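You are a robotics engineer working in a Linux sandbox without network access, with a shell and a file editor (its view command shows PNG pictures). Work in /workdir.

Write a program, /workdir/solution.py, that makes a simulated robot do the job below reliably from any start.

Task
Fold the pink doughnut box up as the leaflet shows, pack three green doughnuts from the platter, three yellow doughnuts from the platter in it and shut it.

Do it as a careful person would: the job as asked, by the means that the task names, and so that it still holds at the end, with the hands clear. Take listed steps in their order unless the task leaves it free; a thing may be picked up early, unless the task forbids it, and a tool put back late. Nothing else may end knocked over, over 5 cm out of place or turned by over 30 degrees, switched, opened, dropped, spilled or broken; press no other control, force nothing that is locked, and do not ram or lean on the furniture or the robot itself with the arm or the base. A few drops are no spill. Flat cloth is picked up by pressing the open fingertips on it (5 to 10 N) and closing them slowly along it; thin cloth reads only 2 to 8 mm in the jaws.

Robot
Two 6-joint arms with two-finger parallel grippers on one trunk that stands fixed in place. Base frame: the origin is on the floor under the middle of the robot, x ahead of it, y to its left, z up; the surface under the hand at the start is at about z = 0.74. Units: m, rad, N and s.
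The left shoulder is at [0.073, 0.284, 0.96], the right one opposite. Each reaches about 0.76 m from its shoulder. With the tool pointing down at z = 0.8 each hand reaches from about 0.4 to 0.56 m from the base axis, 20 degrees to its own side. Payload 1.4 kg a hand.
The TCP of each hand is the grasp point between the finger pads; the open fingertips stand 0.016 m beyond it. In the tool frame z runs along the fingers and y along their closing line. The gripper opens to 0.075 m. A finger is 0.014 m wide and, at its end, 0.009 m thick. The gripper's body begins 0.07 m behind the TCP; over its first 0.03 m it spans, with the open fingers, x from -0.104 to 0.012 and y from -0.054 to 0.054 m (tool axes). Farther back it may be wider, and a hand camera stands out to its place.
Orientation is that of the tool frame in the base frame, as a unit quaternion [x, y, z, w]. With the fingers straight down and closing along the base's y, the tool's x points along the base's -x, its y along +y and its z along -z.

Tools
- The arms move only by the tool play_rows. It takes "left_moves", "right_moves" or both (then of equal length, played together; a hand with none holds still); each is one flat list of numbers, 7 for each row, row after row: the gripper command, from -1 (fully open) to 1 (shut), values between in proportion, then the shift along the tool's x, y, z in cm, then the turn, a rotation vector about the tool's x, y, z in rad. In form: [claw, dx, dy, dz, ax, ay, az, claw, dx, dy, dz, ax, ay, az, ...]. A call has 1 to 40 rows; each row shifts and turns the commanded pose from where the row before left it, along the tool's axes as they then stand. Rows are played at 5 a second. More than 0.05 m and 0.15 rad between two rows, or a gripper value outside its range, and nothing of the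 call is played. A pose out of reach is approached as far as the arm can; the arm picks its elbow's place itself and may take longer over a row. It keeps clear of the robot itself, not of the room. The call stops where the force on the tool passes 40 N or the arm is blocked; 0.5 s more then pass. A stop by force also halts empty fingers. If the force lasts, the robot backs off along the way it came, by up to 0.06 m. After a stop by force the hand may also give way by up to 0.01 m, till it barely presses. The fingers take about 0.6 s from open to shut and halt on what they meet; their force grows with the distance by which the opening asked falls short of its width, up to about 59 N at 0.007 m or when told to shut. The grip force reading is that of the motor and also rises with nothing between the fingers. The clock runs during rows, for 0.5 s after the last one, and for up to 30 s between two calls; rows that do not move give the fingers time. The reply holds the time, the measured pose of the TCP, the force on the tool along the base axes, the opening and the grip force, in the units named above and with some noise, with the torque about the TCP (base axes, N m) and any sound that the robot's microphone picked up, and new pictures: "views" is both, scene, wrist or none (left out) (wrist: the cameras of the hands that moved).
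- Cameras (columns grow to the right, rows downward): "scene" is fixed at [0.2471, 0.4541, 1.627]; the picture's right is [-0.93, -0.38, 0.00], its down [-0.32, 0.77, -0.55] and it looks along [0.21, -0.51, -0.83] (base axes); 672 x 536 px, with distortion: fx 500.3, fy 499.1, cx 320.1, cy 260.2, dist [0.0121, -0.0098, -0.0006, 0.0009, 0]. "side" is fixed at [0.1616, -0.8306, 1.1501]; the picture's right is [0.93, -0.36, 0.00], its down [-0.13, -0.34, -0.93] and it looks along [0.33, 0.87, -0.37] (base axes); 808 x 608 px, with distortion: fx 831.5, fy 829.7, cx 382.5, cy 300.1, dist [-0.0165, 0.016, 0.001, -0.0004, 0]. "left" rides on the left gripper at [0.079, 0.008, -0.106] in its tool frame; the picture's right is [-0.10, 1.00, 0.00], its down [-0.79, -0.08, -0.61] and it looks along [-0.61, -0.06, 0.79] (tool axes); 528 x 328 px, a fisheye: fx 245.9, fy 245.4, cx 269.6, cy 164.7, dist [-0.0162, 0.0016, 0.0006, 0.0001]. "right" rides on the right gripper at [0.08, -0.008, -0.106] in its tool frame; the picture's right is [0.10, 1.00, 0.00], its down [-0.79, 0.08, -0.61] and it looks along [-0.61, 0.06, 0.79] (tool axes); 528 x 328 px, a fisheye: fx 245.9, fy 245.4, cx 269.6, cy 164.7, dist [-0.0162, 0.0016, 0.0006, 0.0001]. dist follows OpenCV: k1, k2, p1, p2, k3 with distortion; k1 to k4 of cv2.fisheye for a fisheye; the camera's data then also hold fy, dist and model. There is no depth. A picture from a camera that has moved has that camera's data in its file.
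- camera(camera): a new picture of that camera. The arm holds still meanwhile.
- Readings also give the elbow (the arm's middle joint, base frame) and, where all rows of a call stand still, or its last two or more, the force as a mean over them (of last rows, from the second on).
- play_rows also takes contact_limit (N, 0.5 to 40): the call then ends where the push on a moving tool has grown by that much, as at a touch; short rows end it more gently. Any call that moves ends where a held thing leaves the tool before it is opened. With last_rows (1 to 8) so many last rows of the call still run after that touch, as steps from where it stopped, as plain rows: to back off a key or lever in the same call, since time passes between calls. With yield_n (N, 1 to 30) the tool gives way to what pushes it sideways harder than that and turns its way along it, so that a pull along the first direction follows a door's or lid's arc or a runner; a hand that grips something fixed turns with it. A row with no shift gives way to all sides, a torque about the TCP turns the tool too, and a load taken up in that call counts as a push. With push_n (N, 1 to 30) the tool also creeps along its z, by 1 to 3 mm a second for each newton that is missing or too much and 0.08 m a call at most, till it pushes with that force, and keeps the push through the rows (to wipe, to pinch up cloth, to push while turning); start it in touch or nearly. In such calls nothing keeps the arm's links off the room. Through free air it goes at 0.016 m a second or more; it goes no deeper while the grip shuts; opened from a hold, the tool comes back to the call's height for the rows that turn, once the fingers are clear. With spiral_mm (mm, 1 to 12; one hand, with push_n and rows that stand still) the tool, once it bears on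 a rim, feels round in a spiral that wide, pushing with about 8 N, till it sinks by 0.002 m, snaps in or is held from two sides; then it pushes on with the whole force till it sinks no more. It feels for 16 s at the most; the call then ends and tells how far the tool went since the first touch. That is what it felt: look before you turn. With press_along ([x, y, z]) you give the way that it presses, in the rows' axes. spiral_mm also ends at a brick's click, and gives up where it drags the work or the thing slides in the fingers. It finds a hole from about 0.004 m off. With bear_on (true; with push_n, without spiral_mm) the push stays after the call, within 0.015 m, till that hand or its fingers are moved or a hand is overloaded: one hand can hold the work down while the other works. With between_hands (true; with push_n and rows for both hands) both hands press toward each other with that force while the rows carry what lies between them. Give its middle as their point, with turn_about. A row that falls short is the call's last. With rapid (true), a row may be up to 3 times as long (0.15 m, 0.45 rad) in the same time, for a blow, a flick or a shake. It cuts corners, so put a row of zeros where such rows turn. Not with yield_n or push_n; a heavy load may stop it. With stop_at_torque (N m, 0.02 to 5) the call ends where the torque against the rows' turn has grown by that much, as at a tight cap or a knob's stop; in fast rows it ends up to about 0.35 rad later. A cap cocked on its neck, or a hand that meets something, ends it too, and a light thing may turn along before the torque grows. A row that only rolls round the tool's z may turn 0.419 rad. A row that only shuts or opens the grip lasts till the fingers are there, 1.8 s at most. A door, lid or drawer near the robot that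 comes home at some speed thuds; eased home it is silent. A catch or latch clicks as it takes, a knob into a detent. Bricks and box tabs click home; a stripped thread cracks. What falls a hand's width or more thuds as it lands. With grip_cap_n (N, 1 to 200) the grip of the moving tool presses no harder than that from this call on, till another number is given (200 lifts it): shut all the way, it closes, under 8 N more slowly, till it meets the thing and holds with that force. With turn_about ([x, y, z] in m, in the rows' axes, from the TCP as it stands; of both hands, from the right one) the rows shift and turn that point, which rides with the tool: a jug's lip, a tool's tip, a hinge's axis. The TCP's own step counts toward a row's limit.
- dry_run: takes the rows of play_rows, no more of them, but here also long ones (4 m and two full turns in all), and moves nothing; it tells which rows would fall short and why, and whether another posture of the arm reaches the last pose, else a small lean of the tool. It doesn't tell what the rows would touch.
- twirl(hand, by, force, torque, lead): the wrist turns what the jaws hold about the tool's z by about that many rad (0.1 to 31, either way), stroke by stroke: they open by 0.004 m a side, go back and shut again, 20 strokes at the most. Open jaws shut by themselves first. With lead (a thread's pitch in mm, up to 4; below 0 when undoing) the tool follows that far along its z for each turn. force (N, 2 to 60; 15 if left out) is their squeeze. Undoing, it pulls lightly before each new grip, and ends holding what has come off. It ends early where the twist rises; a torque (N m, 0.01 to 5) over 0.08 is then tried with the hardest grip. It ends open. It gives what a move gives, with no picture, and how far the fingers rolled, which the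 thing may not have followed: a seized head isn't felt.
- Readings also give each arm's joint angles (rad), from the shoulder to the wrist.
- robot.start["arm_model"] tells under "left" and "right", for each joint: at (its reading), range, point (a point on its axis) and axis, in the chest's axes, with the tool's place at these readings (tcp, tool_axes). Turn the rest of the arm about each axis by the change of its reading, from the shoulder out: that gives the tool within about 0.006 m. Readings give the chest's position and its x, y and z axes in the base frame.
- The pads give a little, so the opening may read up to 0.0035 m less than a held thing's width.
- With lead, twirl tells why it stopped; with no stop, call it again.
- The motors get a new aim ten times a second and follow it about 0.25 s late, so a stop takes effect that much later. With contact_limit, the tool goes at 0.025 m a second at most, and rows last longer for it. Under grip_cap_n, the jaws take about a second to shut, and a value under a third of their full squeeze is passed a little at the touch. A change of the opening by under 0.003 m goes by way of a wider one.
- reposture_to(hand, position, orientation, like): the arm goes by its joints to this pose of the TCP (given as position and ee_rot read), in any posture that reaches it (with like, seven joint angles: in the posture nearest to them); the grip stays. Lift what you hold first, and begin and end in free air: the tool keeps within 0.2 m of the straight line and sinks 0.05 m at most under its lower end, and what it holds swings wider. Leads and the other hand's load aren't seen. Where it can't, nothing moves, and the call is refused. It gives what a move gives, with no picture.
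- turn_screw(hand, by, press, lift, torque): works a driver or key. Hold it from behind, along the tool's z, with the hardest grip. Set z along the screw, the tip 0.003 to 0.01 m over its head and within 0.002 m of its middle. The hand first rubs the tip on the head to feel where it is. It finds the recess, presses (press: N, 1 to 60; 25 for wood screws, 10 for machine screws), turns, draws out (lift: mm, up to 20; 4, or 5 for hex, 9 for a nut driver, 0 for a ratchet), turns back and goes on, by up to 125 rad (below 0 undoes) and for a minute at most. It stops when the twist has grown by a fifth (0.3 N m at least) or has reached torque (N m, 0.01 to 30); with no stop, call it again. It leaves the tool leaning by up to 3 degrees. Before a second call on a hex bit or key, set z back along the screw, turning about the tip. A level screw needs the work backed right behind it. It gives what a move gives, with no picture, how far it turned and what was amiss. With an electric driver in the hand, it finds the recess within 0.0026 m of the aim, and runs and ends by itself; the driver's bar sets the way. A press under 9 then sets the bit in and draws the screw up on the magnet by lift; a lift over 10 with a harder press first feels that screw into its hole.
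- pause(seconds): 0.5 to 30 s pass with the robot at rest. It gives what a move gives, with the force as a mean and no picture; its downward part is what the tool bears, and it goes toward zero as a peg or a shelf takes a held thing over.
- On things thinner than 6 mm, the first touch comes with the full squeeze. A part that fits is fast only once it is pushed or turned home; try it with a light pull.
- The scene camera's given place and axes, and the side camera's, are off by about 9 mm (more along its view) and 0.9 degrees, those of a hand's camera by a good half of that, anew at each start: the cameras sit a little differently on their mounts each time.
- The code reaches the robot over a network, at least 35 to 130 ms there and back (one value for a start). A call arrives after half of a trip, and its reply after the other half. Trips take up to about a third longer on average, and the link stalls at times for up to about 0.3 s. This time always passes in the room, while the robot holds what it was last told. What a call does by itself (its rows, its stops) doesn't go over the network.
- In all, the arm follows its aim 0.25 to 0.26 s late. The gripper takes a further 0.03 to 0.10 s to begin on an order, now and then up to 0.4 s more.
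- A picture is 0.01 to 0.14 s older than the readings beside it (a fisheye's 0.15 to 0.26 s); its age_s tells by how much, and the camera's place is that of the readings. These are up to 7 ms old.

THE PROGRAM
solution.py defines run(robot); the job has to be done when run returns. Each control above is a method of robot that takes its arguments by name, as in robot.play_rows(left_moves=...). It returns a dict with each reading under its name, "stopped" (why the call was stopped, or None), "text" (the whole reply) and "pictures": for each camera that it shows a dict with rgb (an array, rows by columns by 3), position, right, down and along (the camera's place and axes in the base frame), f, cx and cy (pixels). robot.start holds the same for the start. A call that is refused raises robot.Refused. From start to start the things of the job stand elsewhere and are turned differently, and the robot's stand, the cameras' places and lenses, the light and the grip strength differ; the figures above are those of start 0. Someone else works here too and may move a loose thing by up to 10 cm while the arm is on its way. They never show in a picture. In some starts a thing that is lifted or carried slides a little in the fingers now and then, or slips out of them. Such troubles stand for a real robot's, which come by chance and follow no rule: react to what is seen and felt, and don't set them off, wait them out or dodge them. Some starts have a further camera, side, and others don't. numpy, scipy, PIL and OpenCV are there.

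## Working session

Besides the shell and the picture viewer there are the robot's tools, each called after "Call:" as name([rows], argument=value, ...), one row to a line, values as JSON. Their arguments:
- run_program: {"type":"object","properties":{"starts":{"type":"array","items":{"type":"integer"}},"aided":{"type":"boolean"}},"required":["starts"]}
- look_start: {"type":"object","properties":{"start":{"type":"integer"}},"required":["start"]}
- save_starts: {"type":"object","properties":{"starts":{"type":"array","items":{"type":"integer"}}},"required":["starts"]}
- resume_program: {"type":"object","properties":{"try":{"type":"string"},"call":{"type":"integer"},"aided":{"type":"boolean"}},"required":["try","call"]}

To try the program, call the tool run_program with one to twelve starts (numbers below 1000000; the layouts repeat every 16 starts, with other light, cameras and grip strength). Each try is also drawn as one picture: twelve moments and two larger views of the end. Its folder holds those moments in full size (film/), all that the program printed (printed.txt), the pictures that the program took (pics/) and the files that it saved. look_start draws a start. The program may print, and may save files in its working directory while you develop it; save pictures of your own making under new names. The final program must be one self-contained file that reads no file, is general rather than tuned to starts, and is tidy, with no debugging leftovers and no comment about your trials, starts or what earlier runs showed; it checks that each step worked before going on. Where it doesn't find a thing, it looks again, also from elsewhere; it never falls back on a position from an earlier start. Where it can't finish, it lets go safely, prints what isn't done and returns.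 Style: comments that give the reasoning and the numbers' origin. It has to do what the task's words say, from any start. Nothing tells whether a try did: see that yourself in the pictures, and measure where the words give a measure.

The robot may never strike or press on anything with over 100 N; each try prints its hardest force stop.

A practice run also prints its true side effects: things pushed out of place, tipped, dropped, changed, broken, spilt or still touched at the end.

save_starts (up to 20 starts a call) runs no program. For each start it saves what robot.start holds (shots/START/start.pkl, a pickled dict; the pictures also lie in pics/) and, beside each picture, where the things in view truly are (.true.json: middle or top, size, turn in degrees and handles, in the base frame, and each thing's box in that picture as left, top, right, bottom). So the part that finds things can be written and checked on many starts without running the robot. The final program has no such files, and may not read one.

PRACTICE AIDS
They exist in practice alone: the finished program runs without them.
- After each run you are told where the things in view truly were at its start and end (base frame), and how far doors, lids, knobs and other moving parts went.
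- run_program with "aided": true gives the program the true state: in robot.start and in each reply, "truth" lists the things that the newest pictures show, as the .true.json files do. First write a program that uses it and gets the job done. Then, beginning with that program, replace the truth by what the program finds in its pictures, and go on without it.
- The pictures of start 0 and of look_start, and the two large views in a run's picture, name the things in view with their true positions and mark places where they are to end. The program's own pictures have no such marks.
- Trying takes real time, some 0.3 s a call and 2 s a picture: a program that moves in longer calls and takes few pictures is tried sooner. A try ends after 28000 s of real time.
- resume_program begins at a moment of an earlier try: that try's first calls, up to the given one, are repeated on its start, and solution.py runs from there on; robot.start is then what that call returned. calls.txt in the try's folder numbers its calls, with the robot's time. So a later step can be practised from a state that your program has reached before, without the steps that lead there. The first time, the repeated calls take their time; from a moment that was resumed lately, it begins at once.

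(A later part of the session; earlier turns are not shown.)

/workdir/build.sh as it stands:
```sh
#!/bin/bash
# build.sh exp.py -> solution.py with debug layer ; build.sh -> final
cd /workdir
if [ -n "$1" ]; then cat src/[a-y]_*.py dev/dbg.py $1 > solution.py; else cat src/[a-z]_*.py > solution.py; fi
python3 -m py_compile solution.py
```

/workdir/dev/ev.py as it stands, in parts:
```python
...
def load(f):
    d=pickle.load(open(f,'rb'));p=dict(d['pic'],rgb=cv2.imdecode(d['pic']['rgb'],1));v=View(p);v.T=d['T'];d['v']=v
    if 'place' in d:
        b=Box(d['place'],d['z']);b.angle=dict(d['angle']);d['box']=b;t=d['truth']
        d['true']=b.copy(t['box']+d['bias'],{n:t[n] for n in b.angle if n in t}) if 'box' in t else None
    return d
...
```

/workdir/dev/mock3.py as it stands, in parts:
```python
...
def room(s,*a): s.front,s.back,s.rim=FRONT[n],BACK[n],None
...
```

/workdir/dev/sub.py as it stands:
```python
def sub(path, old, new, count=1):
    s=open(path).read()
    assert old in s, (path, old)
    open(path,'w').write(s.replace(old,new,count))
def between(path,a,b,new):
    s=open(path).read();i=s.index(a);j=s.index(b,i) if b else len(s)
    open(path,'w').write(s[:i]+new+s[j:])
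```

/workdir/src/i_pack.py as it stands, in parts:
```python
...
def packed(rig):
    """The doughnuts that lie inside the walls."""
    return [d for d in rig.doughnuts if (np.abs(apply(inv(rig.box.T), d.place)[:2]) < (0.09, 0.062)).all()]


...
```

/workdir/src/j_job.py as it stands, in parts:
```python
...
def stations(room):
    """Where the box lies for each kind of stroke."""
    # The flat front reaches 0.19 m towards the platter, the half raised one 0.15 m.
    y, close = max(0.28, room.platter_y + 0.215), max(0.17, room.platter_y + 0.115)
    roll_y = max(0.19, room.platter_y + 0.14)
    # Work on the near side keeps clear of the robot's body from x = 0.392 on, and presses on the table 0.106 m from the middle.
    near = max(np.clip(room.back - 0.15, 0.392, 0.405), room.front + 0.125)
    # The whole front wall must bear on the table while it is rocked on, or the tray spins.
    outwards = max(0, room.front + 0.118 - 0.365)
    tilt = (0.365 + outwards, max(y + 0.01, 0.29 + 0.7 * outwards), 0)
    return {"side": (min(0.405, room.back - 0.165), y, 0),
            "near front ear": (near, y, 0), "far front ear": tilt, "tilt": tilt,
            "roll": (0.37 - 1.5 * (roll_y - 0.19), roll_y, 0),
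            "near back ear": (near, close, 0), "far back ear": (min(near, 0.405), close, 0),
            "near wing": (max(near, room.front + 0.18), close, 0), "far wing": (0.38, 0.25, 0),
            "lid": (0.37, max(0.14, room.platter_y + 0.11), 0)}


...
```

```bash
cd /workdir; cat dev/mock3.py | head -80; cat dev/t1.py; python3 - <<'E'
import pickle,glob,numpy as np
np.set_printoptions(precision=3,suppress=True)
seen={}
for f in sorted(glob.glob('runs/08*/state0.pkl')):
    n=int(f.split('start')[1].split('/')[0])
    try: d=pickle.load(open(f,'rb'))
    except Exception as e: continue
    r=d['room']; seen[n%16]=(f,round(r['front'],3),round(r['back'],3),r['rim'].mean(0)[:2],r['rim'][:,1].max().round(3))
for k in sorted(seen): print(k,*seen[k])
E
```

```text
"""offline run against a stand-in robot: catches python errors, checks reach"""
import sys,os,runpy,pickle,json,numpy as np
S=runpy.run_path('/workdir/solution.py');G=S['run'].__globals__;globals().update({k:v for k,v in G.items() if not k.startswith('__')})
n=int(sys.argv[1]);st=pickle.load(open(f'/workdir/shots/{n}/start.pkl','rb'))
things=sum([json.load(open(f'/workdir/shots/{n}/pics/000_{c}.true.json'))['things'] for c in('right','left','scene')],[]);T=truth(dict(truth=things))
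class Mock:
    class Refused(Exception): pass
    def __init__(s): s.start=st;s.r=dict(st,text='')
    def play_rows(s,**k):
        for h in('left','right'):
            for r in np.reshape(k.get(h+'_moves',[]),(-1,7)):
                if np.linalg.norm(r[1:4])>5 or np.linalg.norm(r[4:])>0.15 or abs(r[0])>1: print('MOCK bad row',r)
        s.r['clock']+=0.5+0.2*len(k.get('left_moves') or k['right_moves'])/7
        if STACK[-1:]==['seat']: return dict(s.r,text='heard: click, click')
        return dict(s.r)
    def pause(s,**k): return dict(s.r)
def read(self,reply): self.q=getattr(self,'aim',np.array(st[self.hand+'_joint angles'])[JOINTS]).copy();self.width=max(self.asked,0.055 if STACK[-1:]==['pack_one'] else 0.003);self.squeeze=0
Arm.read=read
def look(g,arm,ranges=(),drift=0,instead=None):
    for k in ranges:
        if g.box.angle[k]<5: g.box.angle[k]=18
    return True
Rig.look=look
def calibrate(g): g.box=Box(T['box']);g.goto(g.left,Step(placed((0.27,0.3,0.94),hand_down(0)),OPEN));return [1]
Rig.calibrate=calibrate;Rig.view=lambda g,a:a
def room(s,*a): s.front,s.back,s.rim=FRONT[n],BACK[n],None
Room.__init__=room
def see(g,arm):
    if not g.doughnuts: g.doughnuts=[Doughnut({'g':'green','y':'yellow'}[c],np.array(p),1) for c,p in {(c,tuple(p)) for c,p,_ in T['nuts']}];g.all=list(g.doughnuts)
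    for d in g.all:
        if d not in g.doughnuts: d.place=apply(arm.pose(),GRIP);d.place[2]=0.755;g.doughnuts.append(d);say('    put',arm.hand,mm(apply(inv(g.box.T),d.place)),'axes',mm(arm.pose()[:3,2]),mm(arm.pose()[:3,0]))
Rig.see_doughnuts=see
_solve=Arm.solve;_along=Arm.rows_along
def along(a,steps,pace):
    r=_along(a,steps,pace);e=gap(a.pose(a.aim),steps[-1].T)
    if e>0.003: say(f'    MISS {STACK} {e*1e3:.0f}')
    return r
Arm.rows_along=along
os.makedirs(f'/tmp/mock_start{n}',exist_ok=True);os.chdir(f'/tmp/mock_start{n}');open('log.txt','w')
S['run'](Mock())
import sys,runpy,pickle,numpy as np
S=runpy.run_path('/workdir/solution.py');G=S['run'].__globals__;globals().update({k:v for k,v in G.items() if not k.startswith('__')})
st=pickle.load(open('/workdir/shots/0/start.pkl','rb'));L=Arm('left',st);R=Arm('right',st)
def tray(x,y,yaw=0,**k): return Box((x,y,np.radians(yaw))).copy(angles={'near side':88,'far side':88,'near front ear':84,'far front ear':82,**{n.replace('_',' '):v for n,v in k.items()}})
0 runs/086_start128/state0.pkl 0.294 0.692 [ 0.492 -0.32 ] -0.206
1 runs/082_start97/state0.pkl 0.194 0.556 [ 0.421 -0.044] 0.043
2 runs/085_start114/state0.pkl 0.198 0.584 [ 0.37  -0.154] -0.021
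3 runs/082_start99/state0.pkl 0.18 0.555 [ 0.405 -0.222] -0.095
4 runs/086_start148/state0.pkl 0.242 0.624 [ 0.487 -0.244] -0.121
5 runs/081_start101/state0.pkl 0.19 0.56 [ 0.346 -0.122] 0.024
6 runs/085_start118/state0.pkl 0.178 0.564 [ 0.371 -0.084] 0.011
7 runs/086_start135/state0.pkl 0.194 0.559 [ 0.404 -0.089] 0.011
8 runs/086_start152/state0.pkl 0.242 0.612 [ 0.377 -0.056] 0.084
9 runs/086_start153/state0.pkl 0.19 0.568 [ 0.344 -0.218] -0.107
10 runs/086_start138/state0.pkl 0.242 0.64 [ 0.457 -0.233] -0.123
11 runs/085_start123/state0.pkl 0.146 0.512 [ 0.341 -0.101] -0.015
12 runs/086_start156/state0.pkl 0.198 0.568 [ 0.481 -0.112] 0.025
13 runs/086_start157/state0.pkl 0.19 0.564 [ 0.348 -0.138] -0.047
14 runs/086_start142/state0.pkl 0.254 0.616 [ 0.455 -0.1  ] 0.005
15 runs/086_start143/state0.pkl 0.298 0.66 [ 0.476 -0.219] -0.08
```

```bash
cd /workdir; for d in runs/08[0-6]_*; do echo "$(basename $d) $(grep -h 'DONE 0' $d/log.txt | cut -d' ' -f4-6) again=$(grep -c Again $d/log.txt) $(grep Again $d/log.txt | cut -c1-50 | tr '\n' '|')"; done 2>/dev/null | cut -c1-200; grep -h "left the tool" runs/08[3-6]*/log.txt | sed 's/TXT [0-9]*//; s/row [0-9]*//' | sort | uniq -c | sort -rn | head -5
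```

```text
080_start110  again=0 
081_start101 call 16 t74 again=0 
081_start105 call 16 t76 again=0 
081_start110 call 16 t75 again=0 
081_start98 call 16 t77 again=0 
082_start104 call 16 t71 again=1   114 seat  Again at[318,264,6] iw=64 wt=53 nfe=86|
082_start109 call 16 t72 again=0 
082_start111 call 16 t71 again=0 
082_start96 call 16 t69 again=0 
082_start97 call 16 t73 again=0 
082_start99 call 16 t72 again=0 
083_start100 call 17 t82 again=0 
083_start102 call 18 t92 again=0 
083_start103 call 17 t80 again=0 
083_start106 call 16 t79 again=0 
083_start107 call 17 t82 again=0 
083_start108 call 16 t78 again=0 
084_start107  again= 
085_start112 call 16 t71 again=0 
085_start114 call 16 t73 again=0 
085_start118 call 16 t75 again=4   277 pack_one  Again at[374,147,12]|  279 pack_one  Again at[374,147,12]|  291 pack_one  Again at[370,150,-23]|  313 pack_one  Again at[364,156,-3]|
085_start120 call 16 t74 again=0 
085_start123 call 17 t78 again=0 
085_start125 call 17 t77 again=0 
085_start126 call 16 t74 again=0 
085_start127 call 16 t73 again=0 
086_start128 call 16 t75 again=0 
086_start135 call 16 t76 again=1   268 pack_one  Again at[370,157,-29]|
086_start138 call 16 t77 again=0 
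086_start142 call 16 t76 again=0 
086_start143 call 16 t76 again=0 
086_start148 call 17 t78 again=1   217 pack_one  Again at[373,148,11]|
086_start152 call 16 t77 again=0 
086_start153 call 16 t77 again=0 
086_start156 call 16 t77 again=0 
086_start157 call 16 t76 again=0 
     59    stopped in  (right hand): the held thing left the tool; the 
      4    stopped in  (left hand): the held thing left the tool; the c
      2    stopped in  (left hand): the held thing left the tool; the 
      1    stopped in  (right hand): the held thing left the tool; the
```

```bash
cd /workdir; cat src/c_view.py
```

```text
# ----------------------------------------------------------------------------- pictures

class View:
    """One picture with its lens and the camera's pose T (columns: right, down, along, place)."""

    def __init__(self, picture):
        self.rgb = np.asarray(picture["rgb"])
        self.T = pose(picture["position"], np.array([picture[k] for k in ("right", "down", "along")]).T)
        self.focal = np.array([picture["f"], picture.get("fy", picture["f"])])
        self.centre = np.array([picture["cx"], picture["cy"]])
        self.dist = np.array(picture.get("dist", [0] * 5), float)
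        self.fisheye = picture.get("model") == "fisheye"
        smooth = cv2.GaussianBlur(self.rgb.astype(np.float32), (0, 0), 0.7)
        self.light = smooth.mean(2)
        # Red against green tells the card from the grey table whatever the brightness.
        self.pink = (smooth[..., 0] - smooth[..., 1]) / (smooth[..., 0] + smooth[..., 1] + 30)
        self.smooth = smooth
        self.dark = 0.33 * np.percentile(self.light, 80)  # fingers, arms and floor are darker than this

    def project(self, P, T=None):
        T = self.T if T is None else T
        x, y, z = np.moveaxis((P - T[:3, 3]) @ T[:3, :3], -1, 0)
        k = self.dist
        if self.fisheye:
            r = np.hypot(x, y) + 1e-12
            t = np.arctan2(r, z)
            scale = t * np.polyval([*k[3::-1], 1], t * t) / r
            u, v = x * scale, y * scale
        else:
            a, b = x / np.maximum(z, 1e-3), y / np.maximum(z, 1e-3)
            r2 = np.minimum(a * a + b * b, 1.5)
            scale = 1 + r2 * (k[0] + r2 * (k[1] + r2 * k[4]))
            u = a * scale + 2 * k[2] * a * b + k[3] * (r2 + 2 * a * a)
            v = b * scale + k[2] * (r2 + 2 * b * b) + 2 * k[3] * a * b
        return np.stack([u, v], -1) * self.focal + self.centre

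    def rays(self, uv, T=None):
        T = self.T if T is None else T
        p = (np.asarray(uv, float) - self.centre) / self.focal
        r = np.linalg.norm(p, axis=-1, keepdims=True) + 1e-12
        if self.fisheye:
            t = r
            for _ in range(3):
                t = r / np.polyval([*self.dist[3::-1], 1], t * t)
            d = np.concatenate([p / r * np.sin(t), np.cos(t)], -1)
        else:
            d = np.concatenate([p / (1 + r * r * (self.dist[0] + r * r * self.dist[1])), np.ones_like(r)], -1)
        return unit(d) @ T[:3, :3].T

    @staticmethod
    def sample(image, uv, outside=0.0):
        return map_coordinates(image, [uv[..., 1], uv[..., 0]], order=1, cval=outside)

    def fingertips(self, expected):
        """Pixel of each dark finger's end near where it is expected, or NaN where the ground is too dark."""
        found = np.full((2, 2), np.nan)
        grey = self.rgb.astype(np.float32).mean(2)
        for i, (u, v) in enumerate(expected.astype(int) - 18):
            patch = cv2.resize(grey[v:v + 48, u:u + 36], None, fx=4, fy=4, interpolation=cv2.INTER_CUBIC)
            dark, bright = np.percentile(patch, [3, 60])
            if bright - dark < 35:
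                continue
            _, labels, stats, _ = cv2.connectedComponentsWithStats((patch < (dark + bright) / 2).astype(np.uint8))
            rows, cols = np.nonzero(labels == 1 + stats[1:, cv2.CC_STAT_AREA].argmax())
            if rows.min() > 2:
                found[i] = u + (cols[rows < rows.min() + 4].mean() + 0.5) / 4 - 0.5, v + rows.min() / 4 - 0.5
        return found


def card_mask(view):
    """+1 where the picture shows pink card, -1 where it shows something else, 0 where it is too dark to tell."""
    r, g, b = np.moveaxis(view.smooth, -1, 0)
    lit = view.light > view.dark
    grey = np.median(view.pink[lit & (view.pink < np.percentile(view.pink[lit], 50))])
    # Icing and dough are reddish too, but lack blue.
    card = (view.pink > grey + 0.07) & (b > 0.72 * g)
    return np.where(lit, np.where(card, 1.0, -1.0), 0.0).astype(np.float32)


def search_box(view, box, yaws):
    """Place of the box as it is folded, by sliding its silhouette over the picture as thrown on the table,
    and how well that matches (0..1)."""
    cell, half = 0.005, 100
    xs, ys = np.arange(-0.3, 1.15, cell), np.arange(-0.65, 1.1, cell)
    ground = np.stack([*np.meshgrid(xs, ys, indexing="ij"), np.full((len(xs), len(ys)), box.z)], -1)
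    seen = view.sample(card_mask(view), view.project(ground)).astype(np.float32)
    eye, trial, best = view.T[:3, 3], box.copy(), (-1.0, None)
    for yaw in yaws:
        trial.place[2] = yaw
        shape, frames = np.zeros((2 * half + 1,) * 2, np.uint8), trial.frames()
        for name, p in PANELS.items():
            rays = apply(frames[name], p.outline) - eye
            thrown = eye + rays * (eye[2] - box.z) / np.maximum(-rays[:, 2:], 0.02)
            cv2.fillPoly(shape, [np.round((thrown[:, :2] - box.place[:2])[:, ::-1] / cell + half).astype(int)], 1)
        rim = cv2.dilate(shape, np.ones((9, 9), np.uint8)) - shape
        score = cv2.matchTemplate(seen, shape / np.float32(2 * shape.sum()) - rim / np.float32(2 * rim.sum()), cv2.TM_CCORR)
        i, j = np.unravel_index(score.argmax(), score.shape)
        if score[i, j] > best[0]:
            best = (float(score[i, j]), np.array([xs[i + half], ys[j + half], yaw]))
    return best[1], best[0]


class Outline:
    """The stretches of the box's edges where a camera should see the pink end, and where it does.
    It ends against the background, and on both sides of a cut edge, which shows the pale inside of the card."""

    def __init__(self, view, T, box, reach):
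        frames, eye = box.frames(), T[:3, 3]
        names = np.concatenate([[name] * len(p.points) for name, p in PANELS.items()])
        local, cut = np.concatenate([p.points for p in PANELS.values()]), np.concatenate(list(CUT.values()))
        world = box.edge_points()
        outward = np.concatenate([p.point_normals @ frames[name][:3, :3].T for name, p in PANELS.items()])
        upward = np.concatenate([np.tile(frames[name][:3, 2], (len(p.points), 1)) for name, p in PANELS.items()])
        face = np.sign(((eye - world) * upward).sum(1))[:, None]  # the one that is turned to the camera
        rim = face * upward * 0.4 * CARD
        near, far = view.project(world + rim, T), view.project(world - rim, T)
        tangent = unit(view.project(world + rim + 0.001 * np.cross(upward, outward), T) - near)
        normal = np.c_[tangent[:, 1], -tangent[:, 0]]
        facing = ((eye - world) * outward).sum(1) > 0
        away = view.project(world + rim + 0.001 * outward - facing[:, None] * rim, T) - near
        normal *= np.sign((away * normal).sum(1))[:, None]
        probe = world - rim + 0.001 * outward - eye
        pale = cut & facing & (((far - near) * normal).sum(1) > 2)
        pale &= first_hit(frames, eye, unit(probe)) > np.linalg.norm(probe, axis=1) - 0.001

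        def card(uv):
            return np.isfinite(first_hit(frames, eye, view.rays(uv, T)))

        # The foot of a panel seen edge-on would be mistaken for its top.
        distinct = cut | (np.linalg.norm(near[:, None] - near[pale], axis=-1).min(1, initial=99) > reach + 7)
        keep = np.r_[distinct & card(near - 4 * normal) & (pale | ~card(near + 4 * normal)), pale & card(far + 4 * normal)]
        uv, normal, tangent = np.r_[near, far], np.r_[normal, -normal], np.r_[tangent, tangent]
        keep &= (uv > 4).all(1) & (uv < np.array(view.rgb.shape[1::-1]) - 5).all(1)
        uv, normal, tangent = uv[keep], normal[keep], tangent[keep]
        local, names = np.r_[local + face * UP * 0.4 * CARD, local - face * UP * 0.4 * CARD][keep], np.r_[names, names][keep]

        steps = np.arange(-reach - 3, reach + 3.01, 0.5)
        lines = uv[:, None] + normal[:, None] * steps[None, :, None] + np.multiply.outer([-2, 0, 2], tangent)[:, :, None]
        pink, light = view.sample(view.pink, lines, np.nan).mean(0), view.sample(view.light, lines).mean(0)
        drop = np.nan_to_num(pink[:, :-6] - pink[:, 6:])
        drop[np.minimum(light[:, :-6], light[:, 6:]) < view.dark] = 0
        k, i = np.clip(drop.argmax(1), 1, drop.shape[1] - 2), np.arange(len(uv))
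        a, b, c = drop[i, k - 1], drop[i, k], drop[i, k + 1]
        offset = steps[k + 3] + 0.5 * np.clip(0.5 * (a - c) / np.minimum(a - 2 * b + c, -1e-6), -1, 1)
        found = (b > 0.035) & (light[i, np.minimum(k + 9, len(steps) - 1)] > view.dark)
        self.expected = int((light[:, len(steps) // 2 - 6:len(steps) // 2 + 7].min(1) > view.dark).sum())
        self.view, self.normal = view, normal[found]
        self.uv = (uv + normal * offset[:, None])[found]
        self.local, self.names = local[found], names[found]
        self.groups = {name: self.names == name for name in set(self.names)}

    def misfit(self, T, frames):
        """Pixels by which each stretch of the model lies off the edge found."""
        world = np.empty_like(self.local)
        for name, members in self.groups.items():
            world[members] = apply(frames[name], self.local[members])
        return ((self.view.project(world, T) - self.uv) * self.normal).sum(1)


def locate_camera(view, box):
    """Camera pose that lays the box's outline on the picture, its covariance, and the share of the outline met."""
    T, frames = view.T, box.frames()
    for reach in (30, 20, 12, 8, 5, 3, 3):
        outline = Outline(view, T, box, reach)
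        if len(outline.uv) < 25:
            return T, None, 0.0
        for _ in range(3):
            r, J = jacobian(lambda x: outline.misfit(T @ nudge(x), frames), np.zeros(6))
            w = 1 / (1 + (r / (0.15 * reach)) ** 2)
            normal = J.T @ (J * w[:, None])
            T = T @ nudge(-np.linalg.solve(normal + np.diag([1e4] * 3 + [1e3] * 3) * reach / 3, J.T @ (w * r)))
    # Neighbouring edge points err together, hence a whole pixel of doubt for each.
    return T, np.linalg.inv(normal + 1e-3 * np.eye(6)), (np.abs(r) < 1).sum() / max(outline.expected, 1)


def track(view, box, free, drift, reaches):
    """Fit the box's place (doubt: `drift` metres) and the creases in `free` (name: doubt in degrees) to the picture.
    Returns the new box, the share of its outline that was met, and the doubt left in each free angle."""
    # A calibrated hand camera is good to about a millimetre and 0.2 degrees.
    spread = np.r_[drift, drift, 5 * drift, [0.001] * 3, [0.003] * 3, list(free.values())]
    x = np.zeros(len(spread))

    def state(x):
        change = x * spread
        trial = box.copy(box.place + change[:3], {name: box.angle[name] + d for name, d in zip(free, change[9:])})
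        return view.T @ nudge(change[3:9]), trial

    def misfit(x):
        T, trial = state(x)
        return outline.misfit(T, trial.frames())

    for reach in reaches:
        outline = Outline(view, *state(x), reach)
        if len(outline.uv) < 20:
            return box, 0.0, dict(free)
        for _ in range(2):
            r, J = jacobian(misfit, x, 1e-3)
            w = 1 / (1 + (r / (0.2 * reach)) ** 2) / (0.4 * reach) ** 2
            normal = J.T @ (J * w[:, None]) + np.eye(len(x))
            x = x - np.linalg.solve(normal, J.T @ (w * r) + x)
    doubt = np.sqrt(np.diag(np.linalg.inv(normal))) * spread
    share = (np.abs(misfit(x)) < 1.2).sum() / max(outline.expected, len(outline.uv), 40)
    return state(x)[1], share, dict(zip(free, doubt[9:]))


def gauge(view, box, name, low, high):
    """The angle of one crease at which most of the outline is met; of equals, the one nearest to the expected."""
    def score(angle):
        trial = box.copy(angles={name: angle})
        outline = Outline(view, view.T, trial, 4)
        met = (np.abs(outline.misfit(view.T, trial.frames())) < 3).sum()
        return met - 0.4 * outline.expected - 0.02 * abs(angle - box.angle[name])

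    return max(np.arange(low, high + 1, 2.5), key=score)


def follow(view, box, loose, ranges, drift):
    """Like track, for a box that may have been moved far. `ranges` gives the bounds of the angles that are unknown."""
    def fit(trial, reaches):
        # A wide search also meets wrong edges, so it may move the box but not bend it.
        trial = track(view, trial, {}, drift, reaches)[0]
        for name, bounds in ranges.items():
            trial = trial.copy(angles={name: gauge(view, trial, name, *bounds)})
        return track(view, trial, {**loose, **dict.fromkeys(ranges, 8)}, drift, (7, 5, 4, 3))

    found = max(fit(box, (6,)), fit(box, (20, 12, 7)), key=lambda found: found[1])
    if found[1] < 0.7:
        place, _ = search_box(view, box, box.place[2] + np.radians(np.arange(-48, 49, 4)))
        other = fit(box.copy(place), (12, 7))
        if other[1] > found[1] + 0.08:
            found = other
    return found


# ----------------------------------------------------------------------------- doughnuts
# They are 56 mm across and 23 mm high with a 14 mm hole, so their middle lies about 15 mm over the table,
# on the platter as in the box. The icing is seen some 5 mm above that.

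RING, TUBE, MIDDLE = 0.0165, 0.0115, 0.015


class Doughnut:
    def __init__(self, colour, place, match):
        self.colour, self.place, self.match = colour, place, match

    def clearance(self, P):
        d = P - self.place
        return np.hypot(np.hypot(d[..., 0], d[..., 1]) - RING, d[..., 2]) - TUBE


def find_doughnuts(view, z):
    """The rings of green or yellow icing that a hand camera looks down on, if their middles are at the height z."""
    cell, eye = 0.0015, view.T[:3, 3]
    reach = min(0.36, 1.5 * (eye[2] - z))  # farther out, the rings hide each other
    span = np.arange(-reach, reach, cell)
    ground = np.stack([*np.meshgrid(eye[0] + span, eye[1] + span, indexing="ij"), np.full((len(span),) * 2, z + 0.005)], -1)
    uv = view.project(ground).astype(np.float32)
    rgb = cv2.remap(view.smooth, uv[..., 0], uv[..., 1], cv2.INTER_LINEAR)
    lit = rgb.mean(2) > 0.8 * view.dark
    # Shares of red, green and blue, with the grey of the table as white.
    shares = view.smooth[view.light > view.dark][::7]
    shares = shares / shares.sum(1, keepdims=True)
    rgb = rgb / np.median(shares[np.ptp(shares, axis=1) < np.percentile(np.ptp(shares, axis=1), 20) + 0.03], axis=0)
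    r, g, b = np.moveaxis(rgb / (rgb.sum(2, keepdims=True) + 1e-6), -1, 0)
    radius = cell * np.hypot(*np.mgrid[-26:27, -26:27])
    ring, rim = (radius > 0.009) & (radius < 0.0265), (radius > 0.029) & (radius < 0.036)
    template = np.float32(ring / ring.sum() - 0.8 * rim / rim.sum())
    # A ring on blue or purple is a print on something else.
    printed = cv2.filter2D(np.float32((b > g + 0.1) & (b > r)), -1, np.float32(rim / rim.sum())) > 0.2
    found = []
    for colour, icing in (("green", (g - r > 0.045) & (g - b > 0.1)), ("yellow", (g - r < 0.03) & (g - b > 0.14))):
        score = cv2.filter2D(np.float32(icing & lit), -1, template) * ~printed
        while score.max() > 0.62:
            i, j = np.unravel_index(score.argmax(), score.shape)
            near = np.linalg.norm(ground - ground[i, j], axis=-1) < 0.04
            top = np.maximum(score - 0.9 * score[i, j], 0) * near
            found.append(Doughnut(colour, np.r_[np.tensordot(top, ground, 2)[:2] / top.sum(), z], float(score[i, j])))
            score[near] = 0
    return found
```

```bash
cd /workdir; for s in 086_start135 086_start148; do echo == $s; sed -n '/DONE 7/,/DONE 8/p' runs/$s/log.txt | cut -c1-190 | grep -B3 -A4 Again; done; python3 - <<'E'
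import pickle,numpy as np
np.set_printoptions(precision=3,suppress=True,linewidth=170)
import glob
for s,lo,hi in (('086_start135',255,272),('086_start148',0,222)):
    print(s)
    for f in sorted(glob.glob(f'runs/{s}/nuts*.pkl')):
        n=int(f[-7:-4])
        if lo<=n<=hi:
            d=pickle.load(open(f,'rb')); print(n,[ (c,)+tuple((p[:2]*1e3).round().astype(int).tolist()) for c,p,k in d['truth']])
E
```

```text
== 086_start135
    nuts 268 6 in g[-1,25] g[63,40] y[61,-24] y[-52,39] g[-71,-31] true g[60,37,14] g[-68,-35,14] g[-3,24,14] y[-56,36,14] y[59,-26,14]
  258 pack_one  at[370,157,-29]
    nuts 269 6 in g[-1,25] g[63,40] y[61,-24] y[-52,39] g[-71,-31] true g[60,37,14] g[-68,-35,14] g[-3,24,14] y[-56,36,14] y[59,-26,14]
  268 pack_one  Again at[370,157,-29]
    nuts 270 6 in g[-1,25] g[63,40] y[61,-24] y[-52,39] g[-71,-31] true g[60,37,14] g[-68,-35,14] g[-3,24,14] y[-56,36,14] y[59,-26,14]
    nuts 279 6 in g[61,37] g[-2,22] g[-66,-37] y[62,-27] y[-1,-34] y[-56,33] true g[59,37,14] g[-69,-37,14] g[-5,23,14] y[-58,35,14] y[59,-26,14] y[-4,-34,14]
  269 pack_one  at[369,157,-26]
DONE 8 pack call 279 t1080 cpu225
== 086_start148
    nuts 217 6 in g[61,37] true g[59,34,14]
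  206 pack_one  at[373,148,11] fbe=84 fs=89 lid=10
    nuts 219 6 in g[61,37] true g[59,34,14]
  217 pack_one  Again at[373,148,11]
    nuts 220 6 in g[61,37] true g[59,34,14]
    look 225 0.65 bw37/30
    nuts 229 6 in g[-64,44] g[61,37] true g[59,34,14] g[-63,35,14]
  219 pack_one  at[375,149,55] bw=30
086_start135
258 [('g', 435, 162), ('g', 301, 101), ('g', 327, -54), ('y', 323, 170), ('y', 429, 99), ('y', 309, -130)]
259 [('g', 435, 162), ('g', 301, 101), ('g', 327, -54), ('y', 323, 170), ('y', 429, 99), ('y', 309, -130)]
268 [('g', 435, 163), ('g', 301, 102), ('g', 371, 155), ('y', 319, 172), ('y', 429, 100), ('y', 336, -117)]
269 [('g', 435, 163), ('g', 301, 102), ('g', 371, 155), ('y', 319, 172), ('y', 429, 100), ('y', 336, -117)]
270 [('g', 435, 163), ('g', 301, 102), ('g', 371, 155), ('y', 319, 172), ('y', 429, 100), ('y', 336, -117)]
086_start148
15 [('g', 570, -253), ('g', 429, -187), ('g', 466, -291), ('y', 499, -220), ('y', 396, -258), ('y', 537, -324)]
16 [('g', 570, -253), ('g', 429, -187), ('g', 466, -291), ('y', 499, -220), ('y', 396, -258), ('y', 537, -324)]
208 [('g', 570, -253), ('g', 429, -187), ('g', 466, -291), ('y', 499, -220), ('y', 396, -258), ('y', 537, -324)]
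217 [('g', 440, 177), ('g', 467, -291), ('y', 500, -220), ('y', 396, -258), ('y', 537, -324), ('g', 570, -253)]
219 [('g', 440, 177), ('g', 467, -291), ('y', 500, -220), ('y', 396, -258), ('y', 537, -324), ('g', 570, -253)]
220 [('g', 440, 177), ('g', 467, -291), ('y', 500, -220), ('y', 396, -258), ('y', 537, -324), ('g', 570, -253)]
```

```bash
cd /workdir; python3 - <<'E'
import sys; sys.path.insert(0,'dev')
from sub import *
sub('src/j_job.py','''    return {"side": (min(0.405''','''    # A tray that overhangs the table's edge tips up at a finger's touch; farther out, it must come nearer to the right arm.
    inboard = max(0, room.front + 0.105 - 0.37)
    return {"side": (min(0.405''')
sub('src/j_job.py','''"lid": (0.37, max(0.14, room.platter_y + 0.11), 0)}''','''"lid": (0.37 + inboard, max(0.14 - inboard, room.platter_y + 0.11), 0)}''')
sub('src/i_pack.py','''< (0.09, 0.062)).all()]''','''< (0.109, 0.075)).all()]''')
E
cat exp/x.py; ./build.sh exp/x.py; for n in 0 15; do python3 dev/mock3.py $n; sed -n '/DONE 6/,$p' /tmp/mock_start$n/log.txt | cut -c1-150; done
```

```text
OVERRIDE=False;PEEK={'shut'}
def run(robot):
    G['WING']=(145,149)[start_no()//16%2]
    drive(robot)
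ALL DONE
DONE 6 crease_lid call 158 t525 cpu19
  158 carry  at[411,99,0]
    MISS ['lift_back'] 6
  165 lift_back  at[411,99,0]
  169 raise_back  at[411,99,0]
DONE 7 fold_back call 174 t589 cpu20
    put right [64,34,15] axes [433,250,-866] [-750,-433,-500]
  174 pack_one  at[411,99,0]
    put right [-66,34,15] axes [150,-87,-985] [-853,492,-174]
  185 pack_one  at[411,99,0]
    put right [64,-30,15] axes [242,242,-940] [-664,-664,-342]
  195 pack_one  at[411,99,0]
    put right [-66,-30,15] axes [0,0,-1000] [-707,-707,0]
  205 pack_one  at[411,99,0]
    put right [0,34,15] axes [296,171,-940] [-814,-470,-342]
  215 pack_one  at[411,99,0]
    put right [0,-30,15] axes [242,-242,-940] [-664,664,-342]
  225 pack_one  at[411,99,0]
DONE 8 pack call 235 t731 cpu33
  235 shut  at[411,99,0]
DONE 9 shut_lid call 253 t779 cpu34
ALL DONE
DONE 6 crease_lid call 155 t510 cpu20
  155 carry  at[403,107,0]
  162 lift_back  at[403,107,0]
  166 raise_back  at[403,107,0]
DONE 7 fold_back call 171 t573 cpu22
    put right [64,34,15] axes [433,250,-866] [-750,-433,-500]
  171 pack_one  at[403,107,0]
    put right [-66,34,15] axes [0,0,-1000] [-707,707,0]
  182 pack_one  at[403,107,0]
    put right [64,-30,15] axes [242,242,-940] [-664,-664,-342]
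  192 pack_one  at[403,107,0]
    put right [-66,-30,15] axes [0,0,-1000] [-707,-707,0]
  202 pack_one  at[403,107,0]
    put right [0,34,15] axes [296,171,-940] [-814,-470,-342]
  212 pack_one  at[403,107,0]
    put right [0,-30,15] axes [242,-242,-940] [-664,664,-342]
  222 pack_one  at[403,107,0]
DONE 8 pack call 232 t710 cpu37
  232 shut  at[403,107,0]
DONE 9 shut_lid call 250 t758 cpu38
```

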